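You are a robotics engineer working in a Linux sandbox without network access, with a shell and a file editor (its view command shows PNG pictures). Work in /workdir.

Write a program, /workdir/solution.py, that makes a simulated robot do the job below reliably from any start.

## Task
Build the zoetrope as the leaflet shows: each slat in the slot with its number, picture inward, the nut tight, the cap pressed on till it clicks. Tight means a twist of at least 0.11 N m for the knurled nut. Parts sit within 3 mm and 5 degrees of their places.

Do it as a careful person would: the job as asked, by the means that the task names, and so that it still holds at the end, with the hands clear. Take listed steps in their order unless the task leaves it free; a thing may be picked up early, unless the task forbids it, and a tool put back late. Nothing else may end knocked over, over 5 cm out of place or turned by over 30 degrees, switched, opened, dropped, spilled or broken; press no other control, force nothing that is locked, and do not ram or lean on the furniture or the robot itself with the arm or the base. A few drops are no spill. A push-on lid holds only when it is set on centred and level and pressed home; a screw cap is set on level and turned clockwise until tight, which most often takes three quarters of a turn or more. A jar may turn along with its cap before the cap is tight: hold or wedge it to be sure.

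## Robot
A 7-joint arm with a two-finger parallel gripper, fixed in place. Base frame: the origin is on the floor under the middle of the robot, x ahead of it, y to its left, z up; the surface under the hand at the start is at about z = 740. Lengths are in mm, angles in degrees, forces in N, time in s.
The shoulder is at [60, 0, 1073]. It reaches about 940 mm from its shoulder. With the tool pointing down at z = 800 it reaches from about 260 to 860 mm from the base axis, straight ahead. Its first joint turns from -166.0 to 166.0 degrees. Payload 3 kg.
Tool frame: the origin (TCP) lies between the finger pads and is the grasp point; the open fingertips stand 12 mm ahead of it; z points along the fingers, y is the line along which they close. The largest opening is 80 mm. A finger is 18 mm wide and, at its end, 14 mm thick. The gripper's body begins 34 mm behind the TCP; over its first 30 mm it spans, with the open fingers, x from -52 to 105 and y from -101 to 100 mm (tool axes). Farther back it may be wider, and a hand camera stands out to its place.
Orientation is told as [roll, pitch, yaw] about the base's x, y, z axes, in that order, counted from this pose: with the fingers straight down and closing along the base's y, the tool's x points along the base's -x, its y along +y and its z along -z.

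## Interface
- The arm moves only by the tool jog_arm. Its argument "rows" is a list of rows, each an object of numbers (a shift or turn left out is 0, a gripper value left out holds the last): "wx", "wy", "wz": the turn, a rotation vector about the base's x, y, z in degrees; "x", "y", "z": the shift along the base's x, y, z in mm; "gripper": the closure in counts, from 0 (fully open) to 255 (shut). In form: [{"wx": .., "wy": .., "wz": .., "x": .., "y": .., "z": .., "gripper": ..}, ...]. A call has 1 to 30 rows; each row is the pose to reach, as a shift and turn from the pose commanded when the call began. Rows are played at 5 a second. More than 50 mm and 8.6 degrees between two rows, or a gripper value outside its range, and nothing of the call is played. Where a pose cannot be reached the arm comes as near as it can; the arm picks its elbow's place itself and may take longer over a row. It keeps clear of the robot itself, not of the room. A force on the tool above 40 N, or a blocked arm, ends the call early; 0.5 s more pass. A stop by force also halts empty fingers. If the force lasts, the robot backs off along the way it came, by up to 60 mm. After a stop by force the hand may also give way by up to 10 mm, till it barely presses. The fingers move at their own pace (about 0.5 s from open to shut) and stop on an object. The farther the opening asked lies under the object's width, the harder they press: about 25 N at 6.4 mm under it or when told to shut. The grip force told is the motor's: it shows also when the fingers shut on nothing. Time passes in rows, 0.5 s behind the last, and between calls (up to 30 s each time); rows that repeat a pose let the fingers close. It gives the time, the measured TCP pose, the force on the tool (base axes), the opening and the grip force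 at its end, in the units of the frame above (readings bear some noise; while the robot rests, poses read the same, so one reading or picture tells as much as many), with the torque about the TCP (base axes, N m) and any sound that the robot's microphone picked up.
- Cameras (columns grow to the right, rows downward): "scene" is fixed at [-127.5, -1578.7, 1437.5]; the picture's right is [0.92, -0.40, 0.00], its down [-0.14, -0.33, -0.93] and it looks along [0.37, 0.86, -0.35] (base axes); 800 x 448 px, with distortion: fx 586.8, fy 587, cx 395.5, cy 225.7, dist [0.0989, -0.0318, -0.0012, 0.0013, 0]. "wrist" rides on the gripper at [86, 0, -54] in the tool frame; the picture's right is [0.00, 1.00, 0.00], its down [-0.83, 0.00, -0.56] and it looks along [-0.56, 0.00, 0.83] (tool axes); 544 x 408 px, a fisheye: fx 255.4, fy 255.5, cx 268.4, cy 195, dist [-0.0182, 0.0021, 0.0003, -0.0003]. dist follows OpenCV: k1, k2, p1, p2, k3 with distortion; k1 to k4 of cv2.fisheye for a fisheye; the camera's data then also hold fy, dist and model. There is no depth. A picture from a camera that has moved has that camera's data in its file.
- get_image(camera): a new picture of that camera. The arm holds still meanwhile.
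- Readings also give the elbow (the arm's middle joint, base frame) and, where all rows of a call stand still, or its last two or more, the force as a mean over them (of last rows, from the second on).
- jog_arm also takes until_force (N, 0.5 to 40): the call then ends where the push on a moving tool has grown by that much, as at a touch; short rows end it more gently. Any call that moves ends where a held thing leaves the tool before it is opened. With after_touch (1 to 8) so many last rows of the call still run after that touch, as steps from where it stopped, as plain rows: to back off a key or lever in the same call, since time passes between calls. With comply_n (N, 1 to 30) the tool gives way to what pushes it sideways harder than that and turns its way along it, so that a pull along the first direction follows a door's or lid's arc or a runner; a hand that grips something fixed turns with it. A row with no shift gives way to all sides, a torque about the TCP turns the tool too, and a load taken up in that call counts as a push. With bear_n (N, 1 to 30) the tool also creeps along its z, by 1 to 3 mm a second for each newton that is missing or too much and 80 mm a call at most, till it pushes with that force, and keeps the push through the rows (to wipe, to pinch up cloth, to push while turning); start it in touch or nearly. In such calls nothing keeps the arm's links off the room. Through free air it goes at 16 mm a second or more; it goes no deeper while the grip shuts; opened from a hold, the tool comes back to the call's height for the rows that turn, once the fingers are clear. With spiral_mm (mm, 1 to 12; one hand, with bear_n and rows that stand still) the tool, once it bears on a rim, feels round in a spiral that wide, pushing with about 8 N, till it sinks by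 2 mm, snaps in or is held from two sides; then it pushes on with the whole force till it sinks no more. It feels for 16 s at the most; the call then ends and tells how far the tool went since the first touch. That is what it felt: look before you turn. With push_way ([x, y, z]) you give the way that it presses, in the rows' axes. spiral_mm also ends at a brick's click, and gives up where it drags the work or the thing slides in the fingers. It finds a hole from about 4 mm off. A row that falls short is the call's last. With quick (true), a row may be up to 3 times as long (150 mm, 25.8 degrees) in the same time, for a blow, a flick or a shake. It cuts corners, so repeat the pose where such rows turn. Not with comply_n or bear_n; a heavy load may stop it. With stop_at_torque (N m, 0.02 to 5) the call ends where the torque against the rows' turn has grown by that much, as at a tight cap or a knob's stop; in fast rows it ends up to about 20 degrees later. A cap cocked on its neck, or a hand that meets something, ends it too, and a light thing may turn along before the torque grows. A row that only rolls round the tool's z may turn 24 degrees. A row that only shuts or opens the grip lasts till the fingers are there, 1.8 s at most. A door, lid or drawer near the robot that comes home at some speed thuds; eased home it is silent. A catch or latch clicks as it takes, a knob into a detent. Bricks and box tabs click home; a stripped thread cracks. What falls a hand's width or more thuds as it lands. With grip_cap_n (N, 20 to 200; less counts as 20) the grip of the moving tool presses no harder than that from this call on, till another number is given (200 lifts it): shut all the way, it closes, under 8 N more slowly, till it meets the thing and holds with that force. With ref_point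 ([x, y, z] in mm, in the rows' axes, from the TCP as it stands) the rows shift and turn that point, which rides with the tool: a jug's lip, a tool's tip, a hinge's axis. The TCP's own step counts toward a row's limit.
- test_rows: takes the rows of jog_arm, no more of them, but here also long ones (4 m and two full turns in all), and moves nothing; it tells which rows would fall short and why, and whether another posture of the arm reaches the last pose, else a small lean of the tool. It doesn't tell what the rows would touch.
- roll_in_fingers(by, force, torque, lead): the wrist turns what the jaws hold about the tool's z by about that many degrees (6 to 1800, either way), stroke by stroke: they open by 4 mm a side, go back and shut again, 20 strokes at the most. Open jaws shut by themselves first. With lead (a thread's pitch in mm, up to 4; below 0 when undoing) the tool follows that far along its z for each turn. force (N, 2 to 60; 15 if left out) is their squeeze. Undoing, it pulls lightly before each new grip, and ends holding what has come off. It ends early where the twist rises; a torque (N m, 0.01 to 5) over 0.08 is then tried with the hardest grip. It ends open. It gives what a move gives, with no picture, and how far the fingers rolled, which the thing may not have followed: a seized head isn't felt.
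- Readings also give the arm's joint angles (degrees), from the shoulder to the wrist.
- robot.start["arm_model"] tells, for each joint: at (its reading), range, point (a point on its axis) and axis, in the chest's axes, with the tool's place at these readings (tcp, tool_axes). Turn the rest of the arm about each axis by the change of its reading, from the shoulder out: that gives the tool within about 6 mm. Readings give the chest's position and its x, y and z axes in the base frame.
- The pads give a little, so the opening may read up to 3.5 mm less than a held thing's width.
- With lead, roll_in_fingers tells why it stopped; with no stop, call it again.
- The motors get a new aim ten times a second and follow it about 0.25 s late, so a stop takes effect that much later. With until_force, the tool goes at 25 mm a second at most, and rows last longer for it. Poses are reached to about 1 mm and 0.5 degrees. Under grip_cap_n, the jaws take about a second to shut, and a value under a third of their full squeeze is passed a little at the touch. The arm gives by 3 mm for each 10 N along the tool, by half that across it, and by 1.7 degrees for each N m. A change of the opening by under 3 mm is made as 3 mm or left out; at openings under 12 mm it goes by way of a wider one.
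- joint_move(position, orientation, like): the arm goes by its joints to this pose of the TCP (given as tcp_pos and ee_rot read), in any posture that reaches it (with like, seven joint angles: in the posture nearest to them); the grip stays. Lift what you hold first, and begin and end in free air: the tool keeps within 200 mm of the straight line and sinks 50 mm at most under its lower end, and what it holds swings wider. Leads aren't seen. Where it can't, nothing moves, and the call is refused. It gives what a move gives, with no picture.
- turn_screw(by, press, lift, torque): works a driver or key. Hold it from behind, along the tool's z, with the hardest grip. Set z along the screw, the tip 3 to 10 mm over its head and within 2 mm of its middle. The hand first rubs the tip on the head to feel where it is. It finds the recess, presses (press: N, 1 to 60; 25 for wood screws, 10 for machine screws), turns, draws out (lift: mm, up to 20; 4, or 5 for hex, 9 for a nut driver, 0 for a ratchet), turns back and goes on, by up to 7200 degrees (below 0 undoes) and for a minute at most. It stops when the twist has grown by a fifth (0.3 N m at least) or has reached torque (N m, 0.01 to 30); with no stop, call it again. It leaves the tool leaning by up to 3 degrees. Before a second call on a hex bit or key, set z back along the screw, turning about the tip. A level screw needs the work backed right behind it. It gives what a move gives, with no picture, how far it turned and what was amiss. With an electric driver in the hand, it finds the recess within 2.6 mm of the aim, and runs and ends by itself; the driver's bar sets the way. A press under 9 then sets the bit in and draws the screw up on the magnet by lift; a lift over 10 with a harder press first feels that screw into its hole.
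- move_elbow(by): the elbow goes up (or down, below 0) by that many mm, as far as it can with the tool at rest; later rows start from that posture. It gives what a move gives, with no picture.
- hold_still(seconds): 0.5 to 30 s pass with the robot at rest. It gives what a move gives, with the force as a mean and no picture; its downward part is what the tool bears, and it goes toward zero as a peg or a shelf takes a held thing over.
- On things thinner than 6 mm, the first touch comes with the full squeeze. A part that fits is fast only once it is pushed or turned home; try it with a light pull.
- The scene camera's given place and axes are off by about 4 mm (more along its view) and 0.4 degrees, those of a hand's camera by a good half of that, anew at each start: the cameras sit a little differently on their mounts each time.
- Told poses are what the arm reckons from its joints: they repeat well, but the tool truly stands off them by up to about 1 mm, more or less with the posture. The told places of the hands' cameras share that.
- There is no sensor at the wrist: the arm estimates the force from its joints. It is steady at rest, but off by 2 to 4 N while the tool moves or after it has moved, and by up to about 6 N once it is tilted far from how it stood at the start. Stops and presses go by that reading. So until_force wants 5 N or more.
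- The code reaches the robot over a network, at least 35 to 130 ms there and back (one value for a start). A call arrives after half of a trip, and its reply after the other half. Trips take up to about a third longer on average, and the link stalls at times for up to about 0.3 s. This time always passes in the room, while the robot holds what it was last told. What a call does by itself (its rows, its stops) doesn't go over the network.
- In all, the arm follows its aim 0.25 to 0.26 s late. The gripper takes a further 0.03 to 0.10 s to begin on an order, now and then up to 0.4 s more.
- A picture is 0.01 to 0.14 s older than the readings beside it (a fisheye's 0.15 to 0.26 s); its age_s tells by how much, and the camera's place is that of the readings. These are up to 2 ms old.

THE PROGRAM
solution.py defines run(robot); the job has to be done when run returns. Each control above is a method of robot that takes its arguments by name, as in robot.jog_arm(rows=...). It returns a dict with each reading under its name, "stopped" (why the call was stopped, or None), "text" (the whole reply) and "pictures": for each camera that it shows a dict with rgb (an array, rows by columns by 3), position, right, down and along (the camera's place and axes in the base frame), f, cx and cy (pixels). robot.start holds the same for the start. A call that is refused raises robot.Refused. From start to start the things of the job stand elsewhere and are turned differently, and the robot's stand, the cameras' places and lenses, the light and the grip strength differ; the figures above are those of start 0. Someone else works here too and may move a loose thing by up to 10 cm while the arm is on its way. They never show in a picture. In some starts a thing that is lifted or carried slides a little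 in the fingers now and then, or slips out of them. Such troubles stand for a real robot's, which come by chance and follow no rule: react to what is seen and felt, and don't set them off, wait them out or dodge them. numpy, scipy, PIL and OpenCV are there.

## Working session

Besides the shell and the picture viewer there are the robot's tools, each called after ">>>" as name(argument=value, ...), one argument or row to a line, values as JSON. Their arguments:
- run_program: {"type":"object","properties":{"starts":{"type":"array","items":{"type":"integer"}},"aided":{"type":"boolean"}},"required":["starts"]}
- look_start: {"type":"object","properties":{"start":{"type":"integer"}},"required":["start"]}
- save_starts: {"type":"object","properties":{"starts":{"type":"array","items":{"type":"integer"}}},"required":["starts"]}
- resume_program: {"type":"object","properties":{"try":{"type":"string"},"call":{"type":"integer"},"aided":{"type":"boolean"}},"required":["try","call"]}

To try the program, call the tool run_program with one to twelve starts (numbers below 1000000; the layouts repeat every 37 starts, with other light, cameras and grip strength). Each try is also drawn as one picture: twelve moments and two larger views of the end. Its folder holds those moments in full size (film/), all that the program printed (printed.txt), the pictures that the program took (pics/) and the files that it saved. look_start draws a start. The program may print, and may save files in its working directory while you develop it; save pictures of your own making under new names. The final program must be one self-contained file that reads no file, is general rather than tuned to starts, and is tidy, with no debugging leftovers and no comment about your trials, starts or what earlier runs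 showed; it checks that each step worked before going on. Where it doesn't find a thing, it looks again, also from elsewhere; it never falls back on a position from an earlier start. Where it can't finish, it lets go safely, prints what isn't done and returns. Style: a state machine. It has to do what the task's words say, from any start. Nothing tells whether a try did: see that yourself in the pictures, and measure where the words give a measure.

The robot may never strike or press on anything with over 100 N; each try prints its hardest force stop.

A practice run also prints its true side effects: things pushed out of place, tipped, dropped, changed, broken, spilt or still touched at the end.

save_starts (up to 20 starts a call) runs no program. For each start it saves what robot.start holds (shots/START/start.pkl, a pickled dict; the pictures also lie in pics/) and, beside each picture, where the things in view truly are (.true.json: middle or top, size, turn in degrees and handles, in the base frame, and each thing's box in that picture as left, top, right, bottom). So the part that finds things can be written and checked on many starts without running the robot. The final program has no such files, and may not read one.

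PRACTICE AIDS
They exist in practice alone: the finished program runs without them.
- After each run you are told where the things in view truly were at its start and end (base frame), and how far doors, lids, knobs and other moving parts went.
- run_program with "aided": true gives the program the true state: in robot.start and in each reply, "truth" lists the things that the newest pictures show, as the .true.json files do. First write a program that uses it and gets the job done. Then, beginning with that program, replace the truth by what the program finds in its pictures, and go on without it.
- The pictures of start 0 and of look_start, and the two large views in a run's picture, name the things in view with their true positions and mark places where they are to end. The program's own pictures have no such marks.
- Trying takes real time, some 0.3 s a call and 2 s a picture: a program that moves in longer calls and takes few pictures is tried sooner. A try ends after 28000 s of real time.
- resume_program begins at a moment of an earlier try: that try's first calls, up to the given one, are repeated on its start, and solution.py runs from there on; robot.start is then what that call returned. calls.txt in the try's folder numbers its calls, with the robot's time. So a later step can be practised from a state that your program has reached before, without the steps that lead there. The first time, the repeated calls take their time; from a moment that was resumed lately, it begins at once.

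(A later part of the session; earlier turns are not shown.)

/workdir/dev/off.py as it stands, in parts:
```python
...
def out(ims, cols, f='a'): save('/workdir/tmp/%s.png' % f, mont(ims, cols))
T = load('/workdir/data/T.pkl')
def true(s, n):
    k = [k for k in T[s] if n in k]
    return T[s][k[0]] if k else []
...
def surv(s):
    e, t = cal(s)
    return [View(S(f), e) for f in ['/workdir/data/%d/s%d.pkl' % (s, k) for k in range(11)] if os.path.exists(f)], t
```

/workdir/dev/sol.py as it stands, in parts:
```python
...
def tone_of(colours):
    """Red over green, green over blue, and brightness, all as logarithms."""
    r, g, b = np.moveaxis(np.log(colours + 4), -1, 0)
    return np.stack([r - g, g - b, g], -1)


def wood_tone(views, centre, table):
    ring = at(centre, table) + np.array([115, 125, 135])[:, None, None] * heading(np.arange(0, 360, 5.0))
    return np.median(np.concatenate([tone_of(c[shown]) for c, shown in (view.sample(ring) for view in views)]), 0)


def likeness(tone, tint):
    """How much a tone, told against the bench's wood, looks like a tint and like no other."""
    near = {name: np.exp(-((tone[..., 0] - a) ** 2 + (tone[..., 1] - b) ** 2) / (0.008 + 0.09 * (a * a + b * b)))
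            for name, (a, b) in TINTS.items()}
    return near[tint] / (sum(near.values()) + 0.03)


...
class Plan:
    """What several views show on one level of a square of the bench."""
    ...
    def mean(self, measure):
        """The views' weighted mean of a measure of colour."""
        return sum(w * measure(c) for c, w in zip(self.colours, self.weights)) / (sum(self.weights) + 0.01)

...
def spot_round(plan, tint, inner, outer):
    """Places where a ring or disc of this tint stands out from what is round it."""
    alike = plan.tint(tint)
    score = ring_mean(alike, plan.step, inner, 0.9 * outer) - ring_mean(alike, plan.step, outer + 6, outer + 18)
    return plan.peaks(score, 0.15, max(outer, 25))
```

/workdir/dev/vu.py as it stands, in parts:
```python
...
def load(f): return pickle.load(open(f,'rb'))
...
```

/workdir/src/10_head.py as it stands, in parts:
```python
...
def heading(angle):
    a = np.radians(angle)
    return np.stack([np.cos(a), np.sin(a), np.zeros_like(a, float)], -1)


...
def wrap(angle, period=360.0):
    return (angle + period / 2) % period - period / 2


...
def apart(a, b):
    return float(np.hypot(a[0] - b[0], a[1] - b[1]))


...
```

```bash
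cd /workdir && for f in off.py xlib.py x1.py x4.py x14.py x15.py x15h.py x16.py t3.py pm.py old_edges.py; do echo "#### $f"; cat dev/$f; done
```

```text
#### off.py
import sys; sys.path.insert(0,'/workdir/dev')
from sol import *
from vu import load, save, mont, plane
import glob, os, pickle, time
np.set_printoptions(precision=2, suppress=True, linewidth=170)
E0 = np.r_[np.load('/workdir/tmp/m0b.npy')[:6], -0.67, 0.03, 0]
def S(f):
    d = load(f); return Shot(d['pic'], np.array(d['p']), d['R'], d['gap'])
def V(f, e=None):
    if not f.startswith('/'):
        run, name = f.split('/'); f = '%s/%s.pkl' % (glob.glob('/workdir/runs/%s*' % run)[0], name)
    d = load(f)
    return View(S(f), d.get('errors', E0) if e is None else e)
def draw(v, outline, fit, i=0, s=1.5, crop=None):
    im = cv2.resize(v.shot.picture['rgb'], None, fx=s, fy=s, interpolation=cv2.INTER_CUBIC)
    P = (v.pixels(outline(fit.x, v.origin)[0]) + .5) * s - .5
    for p, a, g in zip(P, fit.seen[i], fit.met[i]):
        if a: cv2.circle(im, tuple(p.round().astype(int)), 1, (0, 255, 0) if g else (0, 0, 255), -1)
    if crop:
        c = P.mean(0).astype(int); im = np.pad(im, ((crop, crop), (crop, crop), (0, 0)))[max(c[1], 0):c[1] + 2 * crop, max(c[0], 0):c[0] + 2 * crop]
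    return im
def out(ims, cols, f='a'): save('/workdir/tmp/%s.png' % f, mont(ims, cols))
T = load('/workdir/data/T.pkl')
def true(s, n):
    k = [k for k in T[s] if n in k]
    return T[s][k[0]] if k else []
def cal(s):
    f = '/workdir/data/%d/cal.pkl' % s
    if not os.path.exists(f):
        fs = sorted(glob.glob('/workdir/data/%d/c?.pkl' % s))
        if len(fs) < 6: return np.zeros(9), 740.0
        e, t, r = calibrate([S(x) for x in fs], np.array(true(s, 'disk')[0]['centre']), 740.0)
        print('cal', s, e, t, r)
        pickle.dump((e, t), open(f, 'wb'))
    return load(f)
def surv(s):
    e, t = cal(s)
    return [View(S(f), e) for f in ['/workdir/data/%d/s%d.pkl' % (s, k) for k in range(11)] if os.path.exists(f)], t
#### xlib.py

import pickle, os, time
np.set_printoptions(precision=2, suppress=True, linewidth=170)
def keep(arm, name):
    v = arm.look()
    pickle.dump(dict(pic=v.shot.picture, p=arm.place, R=arm.axes, gap=arm.gap, errors=arm.errors), open(name + '.pkl', 'wb'))
    return v
def brief(r, tag=''): print(tag, '   ', [l for l in r['text'].split('\n') if not l.startswith(('chest','elbow','joint','mean','t:','moment','stops'))])
def goto(arm, place, axes, high=1000):
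    place = np.array(place, float)
    if arm.place[2] < high - 1:
        arm.line(at(arm.aim, high), step=45)
    top = at(place, max(high, place[2]))
    q = arm.chain.solve(top, axes)
    assert q is not None, 'no ik'
    assert arm.swing_to(top, axes, q), arm.reply['text']
    if place[2] < top[2] - 0.5:
        arm.line(place, step=40)
def resumed(robot, start=0):
    st = pickle.load(open('/workdir/shots/%d/start.pkl' % start, 'rb'))
    if 'arm_model' not in robot.start:
        robot.start = dict(robot.hold_still(seconds=0.5), arm_model=st['arm_model'])
    arm = Arm(robot)
    arm.errors = np.r_[np.load('/workdir/tmp/m0b.npy')[:6], -0.67, 0.03, 0]
    return arm
def truth(robot, names):
    o = robot.get_image(camera='wrist')
    for t in o.get('truth', []):
        if any(n in t['name'] for n in names): print('   TRUE', t)
def slats(robot, drum):
    o = robot.get_image(camera='wrist'); c = drum[:2]; a = drum[3]
    L = [(int(round((a - bearing_of(np.array(t['centre'][:2]) - c)) / 30)) % 12 + 1, round(np.hypot(t['centre'][0]-c[0], t['centre'][1]-c[1])), t['tilt']) for t in o['truth'] if 'slat' in t['name'] and t['centre'][2] > 810]
    print('      ', ' '.join('%d:%d/%d' % x for x in sorted(L)), [t['tilt'] for t in o['truth'] if 'disk' in t['name']])
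    return L
#### x1.py
def run(robot):
    arm = Arm(robot)
    disk = np.array([396, 229, 740.])
    az = arm.chain.azimuth(disk)
    pics = []
    poses = [(-90, 990, 0, (0, 0)), (-90, 900, 0, (30, -30)), (0, 900, 0, (0, 50)), (0, 930, 25, (75, -40)), (90, 900, 0, (-30, -30)), (90, 990, 0, (0, 60)), (180, 900, 0, (0, 0)), (90, 930, 22, (0, 60))]
    for i, (dy, z, lean, off) in enumerate(poses):
        p = at(disk + off[0] * heading(az) + off[1] * heading(az + 90), z)
        R = tool_axes(az + dy, lean)
        q = arm.chain.solve(p, R)
        if q is None: continue
        if i == 0: goto(arm, p, R)
        else: print(arm.swing_to(p, R, q))
        pics.append(keep(arm, 'c%d' % i).picture)
    t0 = time.time()
    mount, table, res = calibrate(pics, disk, 740.0)
    print('mount', mount.round(2), table, res, time.time() - t0)
    arm.mount = mount
    np.save('/workdir/tmp/m0b.npy', np.r_[mount, table])
    foot = np.array([463, 12, 740.])
    for i, (yaw, lean, z) in enumerate([(180, 0, 930), (90, 0, 930), (0, 0, 930), (0, 28, 930), (90, 28, 930), (-90, 28, 930)]):
        goto(arm, at(foot, z), tool_axes(yaw, lean), 930)
        v = keep(arm, 'f%d' % i)
        print('foot', fit_circles([v], foot, [(67, table + 8.3)], 4))
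    col = np.array([498, 369, 740.])
    for i, (yaw, lean, z) in enumerate([(180, 28, 900), (180, 28, 830), (180, 28, 800)]):
        if i == 0: goto(arm, at(col, z), tool_axes(yaw, lean), 960)
        else: arm.line(at(col, z))
        v = keep(arm, 'k%d' % i)
        print('col', fit_circles([v], col, [(18, table + 36), (4.2, table + 36)], 3))
    show(arm)
    print(arm.reply['text'])
#### x4.py
foot = np.array([462.3, 12.3, 0])
def lower(arm, z, tag, f=12, step=4):
    arm.line(at(foot, z), step=step, until_force=f); show(arm, tag)
    arm.settle(); show(arm, tag + ' rest')
def pick(arm, table, guess, R, circles, tcp_z, width, tag, xoff=0, high=960):
    goto(arm, at(guess, table + 130), R, high)
    v = keep(arm, tag + 'a')
    c, s, g = fit_circles([v], guess, circles, 3); print(tag, c, s, g)
    arm.line(at(c, table + tcp_z + 25), opening=width + 20)
    v = keep(arm, tag + 'b')
    c, s, g = fit_circles([v], c, circles, 2); print(tag, c, s, g)
    off = heading(bearing_of(R[:, 0])) * xoff
    arm.line(at(c, table + tcp_z) - off, step=15, rest=2)
    arm.fingers(0, 4); show(arm, tag + ' shut')
    keep(arm, tag + 'c')
    arm.shift([0, 0, 40], step=15)
    keep(arm, tag + 'd'); show(arm, tag + ' up')
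def drum_guess(views, centre, z):
    theta = np.arange(0, 360, 2.0)
    pts = at(centre, z) + np.array([32, 38, 44, 74.])[:, None, None] * heading(theta)
    total = 0
    for v in views:
        c, ok = v.sample(pts)
        chroma = (c @ np.exp(2j * np.pi * np.arange(3) / 3)) / (c.sum(-1) + 20)
        total += (chroma * ok * np.exp(1j * np.radians(theta))).sum()
    return np.degrees(np.angle(total))
def fit_drum(views, centre, angle, z, reach=5):
    centre = np.array(centre[:2], float)
    for reach in (reach, 2, 1.2):
        S, V, W = [], [], []
        for v in views:
            a, r = [m.ravel() for m in np.meshgrid(angle + 15 + 30 * np.arange(12), np.arange(34, 76, 4.0))]
            pts = at(centre, z) + r[:, None] * heading(a); n = heading(a + 90)
            off, sharp, ok = edge_offsets(v, pts, n, reach, lines=True)
            S.append(np.c_[n[:, :2], np.radians(r)]); V.append(off); W.append(np.clip(sharp / 0.15, 0, 1) ** 2)
        S, V, W = map(np.concatenate, (S, V, W))
        x, left = robust_solve(S, V, W, reach / 4, [10, 10, 20])
        centre, angle = centre + x[:2], angle + x[2]
    return centre, angle, ((W > 0.2) & (abs(left) < 0.5)).sum()
def brief(r, tag=''): print(tag, '   ', [l for l in r['text'].split('\n') if not l.startswith(('chest','elbow','joint','mean','t:','moment','stops'))])
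def slats(robot, c, a):
    o = robot.get_image(camera='wrist')
    L = [(int(round((a - bearing_of(np.array(t['centre'][:2]) - c)) / 30)) % 12 + 1, round(np.hypot(t['centre'][0]-462.3, t['centre'][1]-12.7)), t['tilt']) for t in o['truth'] if 'slat' in t['name'] and t['centre'][2] > 810]
    print('      ', ' '.join('%d:%d/%d' % x for x in sorted(L)), [t['tilt'] for t in o['truth'] if 'disk' in t['name']])
    return L
#### x14.py
SL = {7:(565,415,-90),2:(565,363,-90),11:(565,311,-90),4:(565,259,-90),9:(565,207,-90),5:(565,155,-90),12:(548,-162,-84),1:(554,-214,-84),8:(559,-266,-84),3:(564,-317,-84),10:(570,-369,-84),6:(575,-421,-84)}
def run(robot):
    arm, table = resumed(robot)
    table = 739.5
    c = np.array([461.6, 12.8]); a = -28.2
    zf = table + 74.2
    ch = arm.chain
    def slotpose(k, a, flip):
        slot = a - 30 * (k - 1)
        return at(c, 0) + 87.9 * heading(slot), tool_axes(slot + (90 if flip else -90))
    def ok(p, R): return ch.solve(at(p, 900), R) is not None and ch.solve(at(p, 990), R) is not None
    for k in range(1, 13):
        x, y, yaw = SL[k]
        p = np.array([x - 0.6, y, 0])
        for flip in (1, 0):
            R = tool_axes(yaw + 180 * flip)
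            q, R2 = slotpose(k, a, flip)
            if ok(p, R) and ok(q, R2): break
        else:
            print('no way', k); return
        goto(arm, at(p, 875), R, 990); arm.fingers(24)
        arm.line(at(p, table + 102 - 8), step=15, rest=2)
        arm.fingers(0, 3)
        arm.shift([0, 0, 25], step=8)
        if arm.gap < 3: print('lost', k); return
        goto(arm, at(q, table + 82.7 + 88 + 8), R2, 1020); v = keep(arm, 's%de' % k)
        if arm.gap < 3: print('lost', k); return
        c, a, n = fit_drum([v], c, a, zf, 3); print(k, end=' ')
        q, R2 = slotpose(k, a, flip)
        arm.line(at(q, arm.aim[2]), R2, rest=2)
        arm.line(at(q, 905), step=2, until_force=7); arm.line(at(q, 902.2), step=1, rest=3); print('   at', arm.place, arm.force)
        if arm.place[2] > 904: print('stuck'); keep(arm, 'stuck'); return
        if k < 12 and not all(ch.solve(at(slotpose(k + 1, a, f)[0], 900), tool_axes(0)) is not None for f in (0, 1)):
            by = 0
            while by < 30 * (12 - k) and ok(*slotpose(k, a + by + 30, flip)): by += 30
            print('turn', by)
            z = arm.aim[2]
            arm.play([(at(slotpose(k, a + d, flip)[0], z), slotpose(k, a + d, flip)[1]) for d in list(np.arange(3, by + 0.1, 3)) + [by] * 2])
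            a += by
        arm.fingers(8.5, 8); print('   gap', arm.gap)
        arm.shift([0, 0, 24], step=6)
        arm.shift([0, 0, 26]); v = keep(arm, 's%dh' % k)
        c, a, n = fit_drum([v], c, a, zf, 3); L = slats(robot, c, a)
    goto(arm, at(c, 1000), tool_axes(90), 1000); keep(arm, 'all0'); L = slats(robot, c, a)
    print('straighten')
    for k in sorted(x[0] for x in L if x[2] > 1):
        for flip in (1, 0):
            q, R = slotpose(k, a, flip)
            if ok(q, R): break
        else:
            print('no reach', k)
            q, R = slotpose(k, a, 1)
        if ok(q, R): goto(arm, at(q, 935), R, 950)
        else: arm.line(at(arm.aim, 950)); arm.line(at(q, 950), R); brief(arm.reply)
        arm.fingers(26)
        arm.line(at(q, 908), step=10, rest=2)
        arm.fingers(8, 8); print(k, arm.gap)
        arm.shift([0, 0, 18], step=6)
        arm.shift([0, 0, 30]); keep(arm, 'c%d' % k); slats(robot, c, a)
    goto(arm, at(c, 1000), tool_axes(90), 1000); v = keep(arm, 'all'); c, a, n = fit_drum([v], c, a, zf, 3); print(c, a); slats(robot, c, a)
    h = np.array([383.7, -222.8])
    d = a + 15 + 180
    R = tool_axes(d - 90)
    goto(arm, at(at(h, 0) + 92 * heading(d), 800), R, 1000); arm.fingers(36)
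    arm.line(at(arm.aim, table + 14), step=10, rest=2)
    arm.fingers(0)
    arm.shift([0, 0, 30], step=10)
    if arm.gap < 3: print('lost hoop'); return
    goto(arm, at(at(c, 0) + 92 * heading(d), 931), R, 980); v = keep(arm, 'h4')
    if arm.gap < 3: print('lost hoop'); return
    print(fit_circles([v], c, [(99.5, 931), (84, 931)], 4))
    for j in range(14):
        arm.shift([0, 0, -2], rest=2); print(arm.place, arm.force)
        if j % 2: keep(arm, 'j%d' % j); slats(robot, c, a)
        if arm.force[2] > 3: break
    keep(arm, 'h5')
    arm.fingers(24); arm.shift([0, 0, 40]); keep(arm, 'h6'); slats(robot, c, a)
    goto(arm, at(c, 1000), tool_axes(90), 1000); keep(arm, 'h7'); slats(robot, c, a)
    truth(robot, ['hoop', 'rim'])
    arm.settle()
#### x15.py
def tip_for(axes, push, target, top):
    corners = np.array([[x, y, 11.5] for x in (-9, 9) for y in (-14.3, 14.3)]) @ axes.T
    rise = np.maximum((top - target[2] + corners[:, 2].min() - corners[:, 2]) / -axes[2, 2], 0)
    points = np.r_[corners, corners - np.minimum(rise, 15)[:, None] * axes[:, 2]]
    lead = points @ push
    front = points[lead > lead.max() - 1.5].mean(0)
    front += (lead.max() - front @ push) * push
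    return at(target - front, target[2] - corners[:, 2].min())
def nudge(arm, drum, k, sign, past, hoop=False):
    slot = drum[3] - 30 * k
    out = heading(slot); top = drum[2] + 96
    target = at(drum[:3] + (87.9 - 2.5 * sign + sign * past) * out, top - (16 if hoop else 7))
    for lean in ((18, 28) if hoop else (0, 15, 28)):
        for yaw, l in ((slot + 180, lean), (slot, -lean)):
            R = tool_axes(yaw, l)
            p = tip_for(R, sign * out, target, top)
            a = p - sign * 12 * out
            if all(arm.chain.solve(x, R) is not None for x in (p, a, at(a, 960))): break
        else: continue
        break
    else:
        print('no nudge', k + 1); return
    goto(arm, at(a, 940), R, 960)
    arm.line(a, step=12, opening=0)
    arm.line(p, step=1.5, rest=5, until_force=8)
    if arm.reply['stopped']: brief(arm.reply)
    arm.line(a, step=3); arm.line(at(a, 960))
    print('nudged', k + 1, sign, 'lean', l)
def inspect(arm, robot, drum, tag, z=1000):
    vs = []
    for i, yaw in enumerate((90, -90)):
        goto(arm, at(drum, z), tool_axes(yaw), z); vs.append(keep(arm, tag + str(i)))
    drum = fit_outline(vs, drum_outline, drum, [10, 10, .01, 10], 4, True).x
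    L = slat_leans(vs, drum); print(tag, drum, L); slats(robot, drum)
    return drum, L, vs
def run(robot):
    arm = resumed(robot)
    table = 739.5
    drum = np.array([461.9, 12.8, 813.7, 176.3])
    arm.fingers(0)
    for i in range(4):
        drum, L, vs = inspect(arm, robot, drum, 'a%d' % i)
        bad = [k for k in range(12) if abs(L[k]) > 2]
        if not bad: break
        for k in bad: nudge(arm, drum, k, -np.sign(L[k]), 0.7 + 0.7 * i)
    h = np.array([383.0, -223.1])
    d = drum[3] + 15 + 180 - 60
    R = tool_axes(d + 90)
    goto(arm, at(at(h, 0) + 91 * heading(d), 800), R, 1000); arm.fingers(36)
    arm.line(at(arm.aim, table + 17), step=10, rest=2)
    arm.fingers(0)
    arm.shift([0, 0, 30], step=10)
    if arm.gap < 3: print('lost hoop'); return
    goto(arm, at(at(drum, 0) + 91 * heading(d), 940), R, 990)
    for i in range(2):
        v = keep(arm, 'h%d' % i)
        if arm.gap < 3: print('lost hoop'); return
        f = fit_outline([v], hoop_outline, [*drum[:2], arm.aim[2] - 4, 0, 0, 98.2, 83.4, 99.5], [10, 10, 10, 5, 5, .01, .01, .01], 5)
        print('in hand', f.x, f.share(), arm.gap, arm.place)
        fix = turn([-f.x[3], -f.x[4], 0])
        arm.line(at(drum, 932 - 4 * i) + fix @ (arm.aim - f.x[:3]), fix @ arm.aim_axes, step=3, swing=1, rest=2)
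    slats(robot, drum)
    for j in range(3):
        arm.shift([0, 0, -4.2], step=1.5, rest=2); v = keep(arm, 'j%d' % j)
        f = fit_outline([v], hoop_outline, [*drum[:2], 928 - 4.2 * (j + 1), 0, 0, 98.2, 83.4, 99.5], [10, 10, 10, 5, 5, .01, .01, .01], 5)
        print(arm.place, arm.force, f.x[:5]); slats(robot, drum)
    arm.fingers(24, 5); arm.shift([0, 0, 40], step=8); arm.fingers(0)
    for i in range(4):
        drum, L, vs = inspect(arm, robot, drum, 'b%d' % i)
        f = fit_outline(vs, hoop_outline, [*drum[:2], 916, 0, 0, 98.2, 83.4, 99.5], [10, 10, 10, 5, 5, .01, .01, .01], 7)
        print('hoop', f.x[:5], f.share())
        bad = [k for k in range(12) if L[k] < -2]
        if not bad: break
        for k in bad: nudge(arm, drum, k, 1, 0.3, True)
    arm.settle()
#### x15h.py
def tip_for(axes, push, target, top):
    corners = np.array([[x, y, 11.5] for x in (-9, 9) for y in (-14.3, 14.3)]) @ axes.T
    rise = np.maximum((top - target[2] + corners[:, 2].min() - corners[:, 2]) / -axes[2, 2], 0)
    points = np.r_[corners, corners - np.minimum(rise, 15)[:, None] * axes[:, 2]]
    lead = points @ push
    front = points[lead > lead.max() - 1.5].mean(0)
    front += (lead.max() - front @ push) * push
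    return at(target - front, target[2] - corners[:, 2].min())
def nudge(arm, drum, k, sign, past, hoop=False):
    slot = drum[3] - 30 * k
    out = heading(slot); top = drum[2] + 96
    target = at(drum[:3] + (87.9 - 2.5 * sign + sign * past) * out, top - (16 if hoop else 7))
    for lean in ((18, 28) if hoop else (0, 15, 28)):
        for yaw, l in ((slot + 180, lean), (slot, -lean)):
            R = tool_axes(yaw, l)
            p = tip_for(R, sign * out, target, top)
            a = p - sign * 12 * out
            if all(arm.chain.solve(x, R) is not None for x in (p, a, at(a, 960))): break
        else: continue
        break
    else:
        print('no nudge', k + 1); return
    goto(arm, at(a, 940), R, 960)
    arm.line(a, step=12, opening=0)
    arm.line(p, step=1.5, rest=5, until_force=8)
    if arm.reply['stopped']: brief(arm.reply)
    arm.line(a, step=3); arm.line(at(a, 960))
    print('nudged', k + 1, sign, 'lean', l)
def inspect(arm, robot, drum, tag, z=1000):
    vs = []
    for i, yaw in enumerate((90, -90)):
        goto(arm, at(drum, z), tool_axes(yaw), z); vs.append(keep(arm, tag + str(i)))
    drum = fit_outline(vs, drum_outline, drum, [10, 10, .01, 10], 4, True).x
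    L = slat_leans(vs, drum); print(tag, drum, L); slats(robot, drum)
    return drum, L, vs
#### x16.py
def pinch(arm, drum, k, gap, leans=(0, 10, 20, 28)):
    slot = drum[3] - 30 * k
    out = heading(slot); top = drum[2] + 96
    for lean in leans:
        for flip in (1, -1):
            R = turn(lean * np.cross(out, UP)) @ tool_axes(slot + 90 * flip)
            p = at(drum[:3] + 87.9 * out, top - 3) - 8 * R[:, 2]
            if all(arm.chain.solve(x, R) is not None for x in (p, at(p, 960))): break
        else: continue
        break
    else:
        print('no pinch', k + 1); return
    goto(arm, at(p, 940), R, 960)
    arm.fingers(24)
    arm.line(p, step=10, rest=1)
    l = np.radians(lean)
    arm.fingers(gap * np.cos(l) + 6 * np.sin(l), 8); g = arm.gap
    if gap < 5: arm.fingers(9, 6)
    arm.shift(-12 * R[:, 2] * 0 + [0, 0, 12], step=4); arm.line(at(p, 960))
    print('pinched', k + 1, 'lean', lean, g, R[:, 2] @ out)
def run(robot):
    arm = resumed(robot)
    table = 739.5
    drum = np.array([461.9, 12.8, 813.7, 176.3])
    arm.fingers(0)
    for rep, gap in enumerate((6.2, 0)):
        for i in range(3):
            drum, L, vs = inspect(arm, robot, drum, 'a%d' % i)
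            bad = [k for k in range(12) if abs(L[k]) > 2]
            if not bad: break
            for k in bad: pinch(arm, drum, k, gap)
        if rep == 0:
            arm.fingers(0)
            for k, s in ((0, 1), (1, 1), (6, -1), (7, 1), (11, -1), (9, 1)): nudge(arm, drum, k, s, 5)
    goto(arm, [499, -179, 880], tool_axes(-20), 1000); keep(arm, 'flat')
    o = robot.get_image(camera='wrist'); print([t for t in o['truth'] if t['centre'][2] < 750])
    arm.settle()
#### t3.py
from off import *
for s in range(37):
    vs, t = surv(s); t0 = time.time()
    plan = Plan(vs, (200, 0), t + 10, 900, 3.0)
    d = spot_disk(plan)
    plan.wood = wood_tone(vs, d, t).astype(np.float32)
    line = '%d disk %d %.2f a%d|' % (s, apart(d, true(s, 'disk')[0]['centre']), d[4], wrap(d[3] - true(s, 'disk')[0]['yaw']))
    for name, tint, a, b in [('foot', 'green', 0, 67), ('hoop', 'red', 85, 108), ('column', 'brown', 0, 18), ('bearing', 'grey', 4, 15), ('collar', 'grey', 4, 12), ('nut', 'brass', 3, 14), ('cap', 'red', 0, 9)]:
        P = spot_round(plan, tint, a, b)
        tr = true(s, name)
        line += ' %s ' % name + ','.join(('*' if tr and apart(p, tr[0]['centre']) < 15 else '') + '%d' % (100 * v) for p, v in P[:4])
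    print(line, '%.1fs' % (time.time() - t0))
#### pm.py
import sys; sys.path.insert(0,'/workdir/dev')
from vu import *
# usage: pm.py run cols scale names...
run=sys.argv[1]; cols=int(sys.argv[2]); s=float(sys.argv[3])
import glob
run=glob.glob('/workdir/runs/%s_*'%run)[0] if '/' not in run else run
ims=[]
for n in sys.argv[4:]:
    im=load('%s/%s.pkl'%(run,n))['pic']['rgb'].copy()
    im=cv2.resize(im,None,fx=s,fy=s,interpolation=cv2.INTER_CUBIC)
    cv2.putText(im,n,(5,20),0,0.7,(255,255,0),2)
    ims.append(im)
save('/workdir/tmp/a.png',mont(ims,cols))
#### old_edges.py
# ---------------------------------------------------------------- fitting outlines

def edge_offsets(view, points, normals, reach, lines=False):
    """How far along its normal each point's sharpest edge (or dark line) lies, and how sharp it is."""
    distance = np.linalg.norm(points - view.origin, axis=1).mean()
    step = distance / view.focal[0] / 3
    ticks = np.arange(-round(reach / step) - 5, round(reach / step) + 6) * step
    along = np.cross(normals, points - view.origin)
    along *= 3 * step / np.linalg.norm(along, axis=1, keepdims=True)
    line = points[:, None] + ticks[:, None] * normals[:, None]
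    colours, shown = view.sample(line)
    colours = (colours + view.sample(line + along[:, None])[0] + view.sample(line - along[:, None])[0]) / 3
    if lines:
        bright = np.log(cv2.GaussianBlur(colours.max(2), (0, 0), 1.5, sigmaY=1e-3) + 10)
        sharp = (bright[:, 8:] + bright[:, :-8]) / 2 - bright[:, 4:-4]
    else:
        colours = cv2.GaussianBlur(colours, (0, 0), 1.5, sigmaY=1e-3)
        change = np.linalg.norm(colours[:, 5:-3] - colours[:, 3:-5], axis=2)
        sharp = change / (np.linalg.norm(colours, axis=2).mean(1, keepdims=True) + 10)
    peak = sharp[:, 1:-1].argmax(1) + 1
    before, top, after = (sharp[np.arange(len(peak)), peak + k] for k in (-1, 0, 1))
    bend = np.minimum(before + after - 2 * top, -1e-9)
    offsets = ticks[4:-4][peak] + step * np.clip((before - after) / (2 * bend), -1, 1)
    found = shown.all(1) & (top >= before) & (top >= after)
    return offsets, np.where(found, top, 0.0), shown.all(1)


def robust_solve(slopes, values, weights, scale, prior):
    """Weighted least squares that lets go of outliers; prior holds each unknown's spread."""
    answer = np.zeros(slopes.shape[1])
    for width in (4, 2, 1, 1, 1):
        w = weights / (1 + ((values - slopes @ answer) / (width * scale)) ** 2) ** 2
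        answer = np.linalg.solve((slopes.T * w) @ slopes + np.diag((scale / np.array(prior)) ** 2),
                                 (slopes.T * w) @ values)
    return answer, values - slopes @ answer


def fit_circles(views, centre, circles, reach, clear=None):
    """The common centre of level circles (radius, z), and the share of each that is seen sharply."""
    centre = np.array(centre[:2], float)
    grown = np.zeros(len(circles))
    for reach in (reach, max(reach / 2, 1.0), 1.0):
        slopes, values, weights, owners, visible = [], [], [], [], []
        for view in views:
            for k, (radius, z) in enumerate(circles):
                normals = heading(np.linspace(0, 360, int(np.clip(4 * radius, 24, 120)), endpoint=False))
                points = at(centre, z) + (radius + grown[k]) * normals
                offsets, sharp, shown = edge_offsets(view, points, normals, min(reach, 0.7 * radius))
                if clear is not None:
                    shown &= clear(view, points)
                slopes.append(np.c_[normals[:, :2], np.tile(np.eye(len(circles))[k], (len(points), 1))])
                values.append(offsets + grown[k])
                weights.append(np.clip(sharp / 0.08, 0, 1) ** 2 * shown)
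                owners.append(np.full(len(points), k))
                visible.append(shown)
        slopes, values, weights, owners, visible = map(np.concatenate, (slopes, values, weights, owners, visible))
        answer, left = robust_solve(slopes, values, weights, reach / 4, [20, 20] + [0.15] * len(circles))
        centre, grown = centre + answer[:2], answer[2:]
    good = (weights > 0.1) & (abs(left) < 0.6)
    return centre, [good[owners == k].sum() / max(visible[owners == k].sum(), 12) for k in range(len(circles))], grown
```

View /workdir/start0/pics/000_wrist.png

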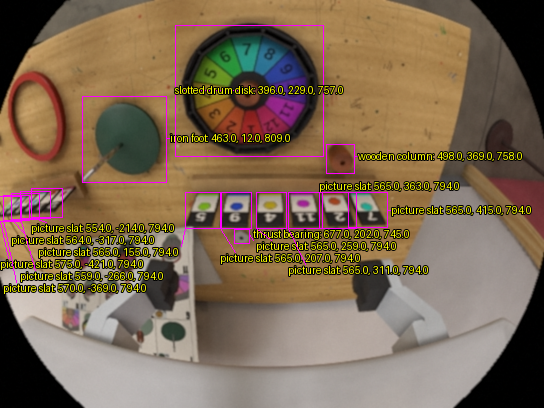

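```bash
cd /workdir && cat dev/vu.py dev/mos.py dev/e3.py; python3 - <<'E'
import sys; sys.path.insert(0,'dev')
from off import *
for s in (0,4,9):
    for k,v in T[s].items(): print(s,k,[(x['centre'],x.get('size'),x.get('yaw')) for x in v])
E
```

```text
import pickle,cv2,numpy as np
def load(f): return pickle.load(open(f,'rb'))
def Kof(p): return np.array([[p['f'],0,p['cx']],[0,p['fy'],p['cy']],[0,0,1.]])
def proj(p,X):
    X=np.asarray(X,float); d=X-p['position']
    x=d@p['right'];y=d@p['down'];z=d@p['along']
    r=np.hypot(x,y)+1e-9; th=np.arctan2(r,z); k=p['dist']
    td=th*(1+k[0]*th**2+k[1]*th**4+k[2]*th**6+k[3]*th**8)
    return np.stack([p['cx']+p['f']*td*x/r,p['cy']+p['fy']*td*y/r],-1)
def ray(p,uv):
    uv=np.asarray(uv,float); x=(uv[...,0]-p['cx'])/p['f']; y=(uv[...,1]-p['cy'])/p['fy']
    td=np.hypot(x,y)+1e-12; th=td.copy(); k=p['dist']
    for _ in range(6): th=td/(1+k[0]*th**2+k[1]*th**4+k[2]*th**6+k[3]*th**8)
    s=np.sin(th)/td
    return (x*s)[...,None]*p['right']+(y*s)[...,None]*p['down']+np.cos(th)[...,None]*p['along']
def onz(p,uv,z):
    d=ray(p,uv); return p['position']+d*((z-p['position'][2])/d[...,2])[...,None]
def plane(p,o,u,v,W,H,interp=cv2.INTER_CUBIC):
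    j,i=np.meshgrid(np.arange(W),np.arange(H))
    X=np.asarray(o,float)+j[...,None]*np.asarray(u,float)+i[...,None]*np.asarray(v,float)
    m=proj(p,X).astype(np.float32)
    return cv2.remap(p['rgb'],m[...,0],m[...,1],interp)
def pin(p,f=700,W=1400,H=1000,flip=True):
    s=-1 if flip else 1
    o=p['position']+p['along']*f-s*p['right']*W/2-s*p['down']*H/2
    return plane(p,o,s*p['right'],s*p['down'],W,H)
def save(f,im,s=1):
    if s!=1: im=cv2.resize(im,None,fx=s,fy=s,interpolation=cv2.INTER_CUBIC)
    cv2.imwrite(f,im[:,:,::-1] if im.ndim==3 else im)
def mont(ims,cols):
    h=max(i.shape[0] for i in ims); w=max(i.shape[1] for i in ims)
    rows=(len(ims)+cols-1)//cols
    M=np.zeros((rows*h,cols*w,3),np.uint8)
    for i,im in enumerate(ims):
        if im.ndim==2: im=np.dstack([im]*3)
        M[i//cols*h:i//cols*h+im.shape[0],i%cols*w:i%cols*w+im.shape[1]]=im
    return M
from vu import *
import os
def mosaic(s,res=2.5,z=745):
    W,H=int(2000/res),int(1200/res)
    j,i=np.meshgrid(np.arange(W),np.arange(H))
    X=np.stack([1050-i*res,1000-j*res,z+0*i],-1).astype(float)
    best=np.zeros((H,W)); out=np.zeros((H,W,3),np.uint8)
    for k in range(11):
        f=f'../data/{s}/s{k}.pkl'
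        if not os.path.exists(f): continue
        p=load(f)['pic']; m=proj(p,X).astype(np.float32)
        ok=(m[...,1]>2)&(m[...,1]<250)&(np.hypot(m[...,0]-p['cx'],m[...,1]-p['cy'])<255)
        sc=ok/np.linalg.norm(X-p['position'],axis=-1)
        im=cv2.remap(p['rgb'],m[...,0],m[...,1],1)
        u=sc>best; out[u]=im[u]; best[u]=sc[u]
    cv2.putText(out,str(s),(5,25),0,1,(255,255,0),2)
    return out
if __name__=='__main__':
    save('../tmp/a.png',mont([mosaic(s) for s in [1,3,5,14,24,27,29,30,32]],3))
    T=load('../data/T.pkl')
    for s in range(37):
        o=[]
        for k,v in T[s].items():
            if 'leaflet' in k or 'holder' in k: continue
            r=max(np.hypot(t['centre'][0]-60,t['centre'][1]) for t in v)
            if r>780: o.append((k.split()[-1],round(r)))
        if o: print(s,o)
def polar_go(a,r,az,z,yaw,pitch=0,roll=0):
    p0=a.p; R0_=a.R
    r0=np.hypot(p0[0]-60,p0[1]); az0=np.degrees(np.arctan2(p0[1],p0[0]-60))
    y0=a.last['ee_rot'][2]
    while y0-az0>215: y0-=360
    while y0-az0<-145: y0+=360
    pi0=a.last['ee_rot'][1]; ro0=a.last['ee_rot'][0]
    n=int(np.ceil(max(1,(abs(np.radians(az-az0))*max(r,r0)+abs(r-r0)+abs(z-p0[2]))/45,(abs(yaw-y0)+abs(pitch-pi0)+abs(roll-ro0))/8)))
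    P=[]
    for i in range(1,n+1):
        f=i/n; A=np.radians(az0+(az-az0)*f); rr=r0+(r-r0)*f
        P.append((np.array([60+rr*np.cos(A),rr*np.sin(A),p0[2]+(z-p0[2])*f]),rot_of([ro0+(roll-ro0)*f,pi0+(pitch-pi0)*f,y0+(yaw-y0)*f])))
    while P:
        Q=P[:18]; P=P[18:]
        if not P: Q=Q+[Q[-1]]*2
        rows=[]
        for p,R in Q:
            d=p-a.p; w=Rot.from_matrix(R@a.R.T).as_rotvec(degrees=True)
            rows.append(dict(zip(['x','y','z','wx','wy','wz'],map(float,[*d,*w]))))
        a.jog(rows)
def run(robot):
    a=Arm(robot)
    disk=[t for t in robot.start['truth'] if 'disk' in t['name']][0]['centre']
    a.go([a.p[0],a.p[1],1060])
    for i,az in enumerate([95,60,25,-10,-45]):
        polar_go(a,400,az,1060,az); a.pic('s%d'%i)
    for i,az in enumerate([-50,-21,8,37,66,95]):
        polar_go(a,660,az,1060,az,20); a.pic('s%d'%(i+5))
    r=np.hypot(disk[0]-60,disk[1]); az=np.degrees(np.arctan2(disk[1],disk[0]-60))
    polar_go(a,r,az,1000,az)
    for i,(dy,z,pi) in enumerate([(-90,990,0),(-90,900,0),(0,900,0),(90,900,0),(180,900,0),(90,990,0),(0,930,25),(0,930,-20)]):
        polar_go(a,r+pi*3,az,z,az+dy,pi); a.pic('c%d'%i)
        if i in(1,4): print(a.last['joint angles'])
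0 iron foot [([463.0, 12.0, 809.0], [134.0, 134.0, 137.0], 15.0)]
0 wooden column [([498.0, 369.0, 758.0], [36.0, 36.0, 36.0], -89.0)]
0 thrust bearing [([677.0, 202.0, 745.0], [30.0, 30.0, 10.0], 76.0)]
0 slotted drum disk [([396.0, 229.0, 757.0], [201.0, 201.0, 34.0], -88.0)]
0 nylon collar [([635.0, -464.0, 744.0], [24.0, 24.0, 9.0], -85.0)]
0 picture slat [([554.0, -214.0, 794.0], [41.0, 5.0, 96.0], -84.0), ([565.0, 363.0, 794.0], [41.0, 5.0, 96.0], -90.0), ([564.0, -317.0, 794.0], [41.0, 5.0, 96.0], -84.0), ([565.0, 259.0, 794.0], [41.0, 5.0, 96.0], -90.0), ([565.0, 155.0, 794.0], [41.0, 5.0, 96.0], -90.0), ([575.0, -421.0, 794.0], [41.0, 5.0, 96.0], -84.0), ([565.0, 415.0, 794.0], [41.0, 5.0, 96.0], -90.0), ([559.0, -266.0, 794.0], [41.0, 5.0, 96.0], -84.0), ([565.0, 207.0, 794.0], [41.0, 5.0, 96.0], -90.0), ([570.0, -369.0, 794.0], [41.0, 5.0, 96.0], -84.0), ([565.0, 311.0, 794.0], [41.0, 5.0, 96.0], -90.0)]
4 iron foot [([178.0, 470.0, 809.0], [134.0, 134.0, 137.0], -151.0)]
4 wooden column [([-50.0, 750.0, 758.0], [36.0, 36.0, 36.0], -15.0)]
4 thrust bearing [([86.0, 380.0, 745.0], [30.0, 30.0, 10.0], 71.0)]
4 slotted drum disk [([11.0, 612.0, 757.0], [201.0, 201.0, 34.0], -45.0)]
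4 nylon collar [([666.0, 318.0, 744.0], [24.0, 24.0, 9.0], 159.0)]
4 picture slat [([393.0, 456.0, 794.0], [41.0, 5.0, 96.0], -47.0), ([60.0, 821.0, 794.0], [41.0, 5.0, 96.0], -39.0), ([464.0, 380.0, 794.0], [41.0, 5.0, 96.0], -47.0), ([141.0, 756.0, 794.0], [41.0, 5.0, 96.0], -39.0), ([221.0, 690.0, 794.0], [41.0, 5.0, 96.0], -39.0), ([535.0, 304.0, 794.0], [41.0, 5.0, 96.0], -47.0), ([19.0, 854.0, 794.0], [41.0, 5.0, 96.0], -39.0), ([428.0, 418.0, 794.0], [41.0, 5.0, 96.0], -47.0), ([181.0, 723.0, 794.0], [41.0, 5.0, 96.0], -39.0), ([499.0, 342.0, 794.0], [41.0, 5.0, 96.0], -47.0), ([100.0, 789.0, 794.0], [41.0, 5.0, 96.0], -39.0)]
9 iron foot [([436.0, 422.0, 809.0], [134.0, 134.0, 137.0], -51.0)]
9 wooden column [([-6.0, 646.0, 758.0], [36.0, 36.0, 36.0], -36.0)]
9 thrust bearing [([118.0, 690.0, 745.0], [30.0, 30.0, 10.0], 112.0)]
9 slotted drum disk [([227.0, 545.0, 757.0], [201.0, 201.0, 34.0], 75.0)]
9 picture slat [([617.0, 440.0, 794.0], [41.0, 5.0, 96.0], -43.0), ([259.0, 799.0, 794.0], [41.0, 5.0, 96.0], -45.0), ([693.0, 368.0, 794.0], [41.0, 5.0, 96.0], -43.0), ([332.0, 725.0, 794.0], [41.0, 5.0, 96.0], -45.0), ([406.0, 652.0, 794.0], [41.0, 5.0, 96.0], -45.0), ([768.0, 297.0, 794.0], [41.0, 5.0, 96.0], -43.0), ([222.0, 836.0, 794.0], [41.0, 5.0, 96.0], -45.0), ([655.0, 404.0, 794.0], [41.0, 5.0, 96.0], -43.0), ([369.0, 688.0, 794.0], [41.0, 5.0, 96.0], -45.0), ([731.0, 333.0, 794.0], [41.0, 5.0, 96.0], -43.0), ([296.0, 762.0, 794.0], [41.0, 5.0, 96.0], -45.0), ([579.0, 475.0, 794.0], [41.0, 5.0, 96.0], -43.0)]
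9 nylon collar [([711.0, 84.0, 744.0], [24.0, 24.0, 9.0], -135.0)]
```

```bash
cd /workdir && cat > dev/t4.py <<'E'
from off import *
ims=[]
for s in map(int,sys.argv[2:]):
    vs,t=surv(s)
    plan=Plan(vs,(350,0),t+float(sys.argv[1]),750,2.5)
    w=np.array(plan.weights); best=w.argmax(0)
    im=np.take_along_axis(np.array(plan.colours),best[None,...,None],0)[0]*(w.max(0)>0)[...,None]
    im=np.ascontiguousarray(im[::-1,::-1].clip(0,255).astype(np.uint8))[:400]
    cv2.putText(im,str(s),(5,25),0,.9,(255,255,0),2)
    ims.append(im)
out(ims,3)
E
cd dev && python3 t4.py 5 0 4 9 19 32 24 1 35 10
```

```text
(no output)
```

View /workdir/tmp/a.png

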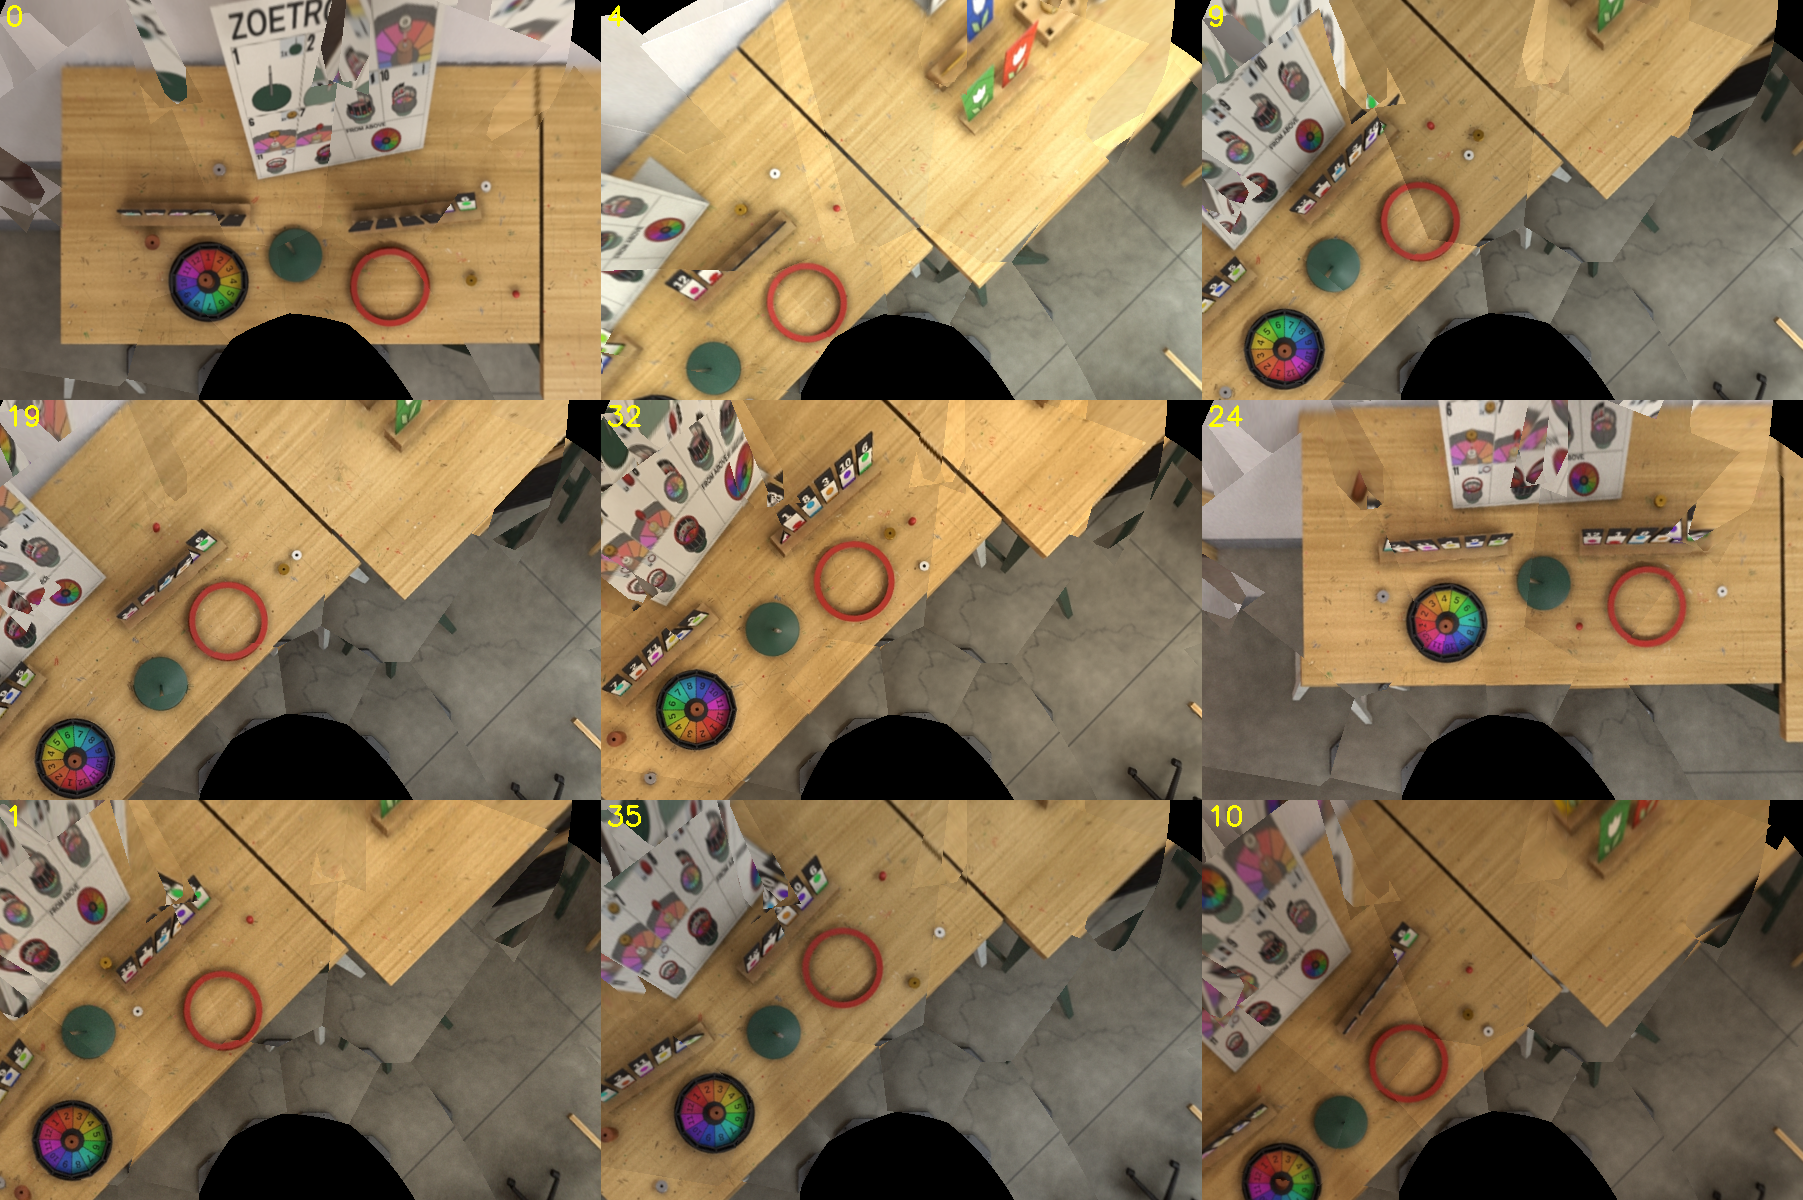

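```bash
cd /workdir/dev && cat > t5.py <<'E'
from off import *
for s in range(37):
    st=load('/workdir/shots/%d/start.pkl'%s)
    vs,t=surv(s)
    d=np.array(true(s,'disk')[0]['centre']); f=np.array(true(s,'foot')[0]['centre'])
    sl=true(s,'slat'); yaw=np.mean([wrap(x['yaw']+90,180) for x in sl]); b=45*round(yaw/45)
    plan=Plan(vs,(300,0),t,900,4.0,wood_tone(vs,d,t))
    wood=np.max([(likeness(tone_of(c)-plan.wood,'wood')>0.6)*(w>0) for c,w in zip(plan.colours,plan.weights)],0)
    o=np.array([60,0,0])
    dep=(plan.grid-o)@heading(b); lat=(plan.grid-f)@heading(b+90)
    prof=[wood[(abs(dep-x)<4)&(abs(lat)>280)&(abs(lat)<450)].mean() if ((abs(dep-x)<4)&(abs(lat)>280)&(abs(lat)<450)).any() else 0 for x in range(400,1200,8)]
    wall=400+8*max(i for i,p in enumerate(prof) if p>0.3)
    parts={n:spot_round(plan,*a)[0][0] for n,a in dict(nut=('brass',3,14),cap=('red',0,9)).items()}
    for n in('column','bearing','collar'):
        if true(s,n): parts[n]=np.array(true(s,n)[0]['centre'])
    deep=max(parts,key=lambda n:(parts[n]-o)@heading(b))
    print(s,'start',np.round(st['tcp_pos']),np.round(st['ee_rot']),'disk off %d'%apart(st['tcp_pos'],d),'bench',b,'wall',wall,'foot r%d d%d'%(apart(f,o),(f-o)@heading(b)),deep,int((parts[deep]-o)@heading(b)),'far',[(n,int(apart(p,o))) for n,p in parts.items() if apart(p,o)>785 or apart(p,o)<320])
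E
python3 t5.py
```

```text
0 start [ 413.  255. 1056.] [0. 0. 0.] disk off 31 bench 0 wall 872 foot r403 d403 bearing 617 far [('cap', 306)]
1 start [ 344.  397. 1045.] [0. 0. 0.] disk off 198 bench 45 wall 1080 foot r703 d701 nut 794 far [('nut', 801)]
2 start [ 405. -176. 1082.] [0. 0. 0.] disk off 459 bench 0 wall 872 foot r422 d420 nut 620 far []
3 start [388. 403. 982.] [0. 0. 0.] disk off 215 bench 45 wall 992 foot r436 d436 bearing 770 far [('column', 789), ('bearing', 842), ('collar', 828)]
4 start [ 175.  340. 1040.] [0. 0. 0.] disk off 317 bench 45 wall 944 foot r484 d415 collar 653 far [('cap', 276)]
5 start [ 366.  319. 1057.] [0. 0. 0.] disk off 323 bench 45 wall 992 foot r530 d521 nut 794 far [('nut', 805), ('cap', 785), ('bearing', 839)]
6 start [ 199.  341. 1010.] [0. 0. 0.] disk off 155 bench 45 wall 1024 foot r516 d514 nut 656 far [('nut', 810)]
7 start [ 201.  456. 1018.] [0. 0. 0.] disk off 63 bench 45 wall 1032 foot r684 d683 bearing 732 far [('column', 793)]
8 start [ 416.  221. 1068.] [-0.  0.  0.] disk off 429 bench 45 wall 944 foot r524 d519 column 654 far []
9 start [ 244.  333. 1024.] [0. 0. 0.] disk off 212 bench 45 wall 1048 foot r565 d564 cap 642 far []
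10 start [327. 445. 987.] [0. 0. 0.] disk off 213 bench 45 wall 992 foot r466 d451 bearing 576 far [('bearing', 828)]
11 start [ 426.  138. 1006.] [0. 0. 0.] disk off 302 bench 45 wall 992 foot r475 d465 collar 507 far []
12 start [ 422.  -49. 1005.] [0. 0. 0.] disk off 555 bench 45 wall 992 foot r450 d450 cap 576 far []
13 start [ 393.  119. 1068.] [0. 0. 0.] disk off 355 bench 45 wall 936 foot r500 d496 bearing 502 far [('cap', 309)]
14 start [ 346.  383. 1034.] [0. 0. 0.] disk off 238 bench 45 wall 992 foot r567 d563 nut 743 far [('nut', 805)]
15 start [ 545.  -40. 1000.] [0. 0. 0.] disk off 278 bench 0 wall 872 foot r464 d464 collar 582 far []
16 start [ 218. -335. 1028.] [0. 0. 0.] disk off 525 bench 0 wall 872 foot r322 d315 collar 712 far [('nut', 804), ('collar', 835)]
17 start [ 386. -294. 1039.] [0. 0. 0.] disk off 389 bench 0 wall 872 foot r444 d417 column 532 far []
18 start [ 394.  283. 1056.] [0. 0. 0.] disk off 402 bench 45 wall 992 foot r589 d581 bearing 691 far [('bearing', 795)]
19 start [ 204.  425. 1012.] [-0.  0.  0.] disk off 139 bench 45 wall 1040 foot r482 d482 cap 769 far [('cap', 810)]
20 start [518. 213. 986.] [0. 0. 0.] disk off 475 bench 45 wall 1032 foot r517 d517 cap 548 far []
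21 start [ 194. -322. 1045.] [0. 0. 0.] disk off 261 bench -45 wall 888 foot r442 d422 collar 543 far []
22 start [ 398.   99. 1066.] [ 0.  0. -0.] disk off 506 bench 45 wall 984 foot r526 d519 bearing 560 far [('bearing', 809)]
23 start [ 449.   35. 1052.] [0. 0. 0.] disk off 179 bench 0 wall 920 foot r433 d433 column 498 far [('nut', 289)]
24 start [ 537.  -17. 1006.] [ 0. -0.  0.] disk off 156 bench 0 wall 1024 foot r593 d584 column 809 far [('nut', 883), ('column', 881), ('collar', 785)]
25 start [184. 369. 996.] [0. 0. 0.] disk off 129 bench 45 wall 936 foot r337 d335 bearing 487 far []
26 start [417. 373. 983.] [0. 0. 0.] disk off 236 bench 45 wall 936 foot r430 d429 collar 523 far []
27 start [ 393.  104. 1058.] [0. 0. 0.] disk off 455 bench 45 wall 992 foot r449 d445 bearing 790 far [('bearing', 855)]
28 start [ 482.   30. 1038.] [0. 0. 0.] disk off 148 bench 0 wall 872 foot r354 d340 cap 452 far []
29 start [ 184.  502. 1064.] [ 0.  0. -0.] disk off 90 bench 45 wall 1040 foot r508 d500 column 764 far [('column', 869)]
30 start [ 428.  153. 1015.] [0. 0. 0.] disk off 366 bench 45 wall 944 foot r406 d405 collar 753 far [('collar', 803)]
31 start [ 422.  -60. 1037.] [ 0. -0. -0.] disk off 515 bench 45 wall 944 foot r436 d432 cap 463 far []
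32 start [467. 132. 999.] [ 0. -0.  0.] disk off 405 bench 45 wall 1040 foot r566 d557 column 638 far []
33 start [ 442.  141. 1020.] [0. 0. 0.] disk off 426 bench 45 wall 992 foot r440 d440 bearing 749 far [('bearing', 815)]
34 start [415.  -2. 997.] [ 0.  0. -0.] disk off 561 bench 45 wall 992 foot r565 d563 cap 746 far [('cap', 796)]
35 start [ 444. -106. 1055.] [0. 0. 0.] disk off 587 bench 45 wall 1040 foot r560 d551 column 657 far [('cap', 857)]
36 start [ 409. -261. 1033.] [0. 0. 0.] disk off 166 bench -45 wall 888 foot r372 d369 bearing 717 far [('nut', 272)]
```

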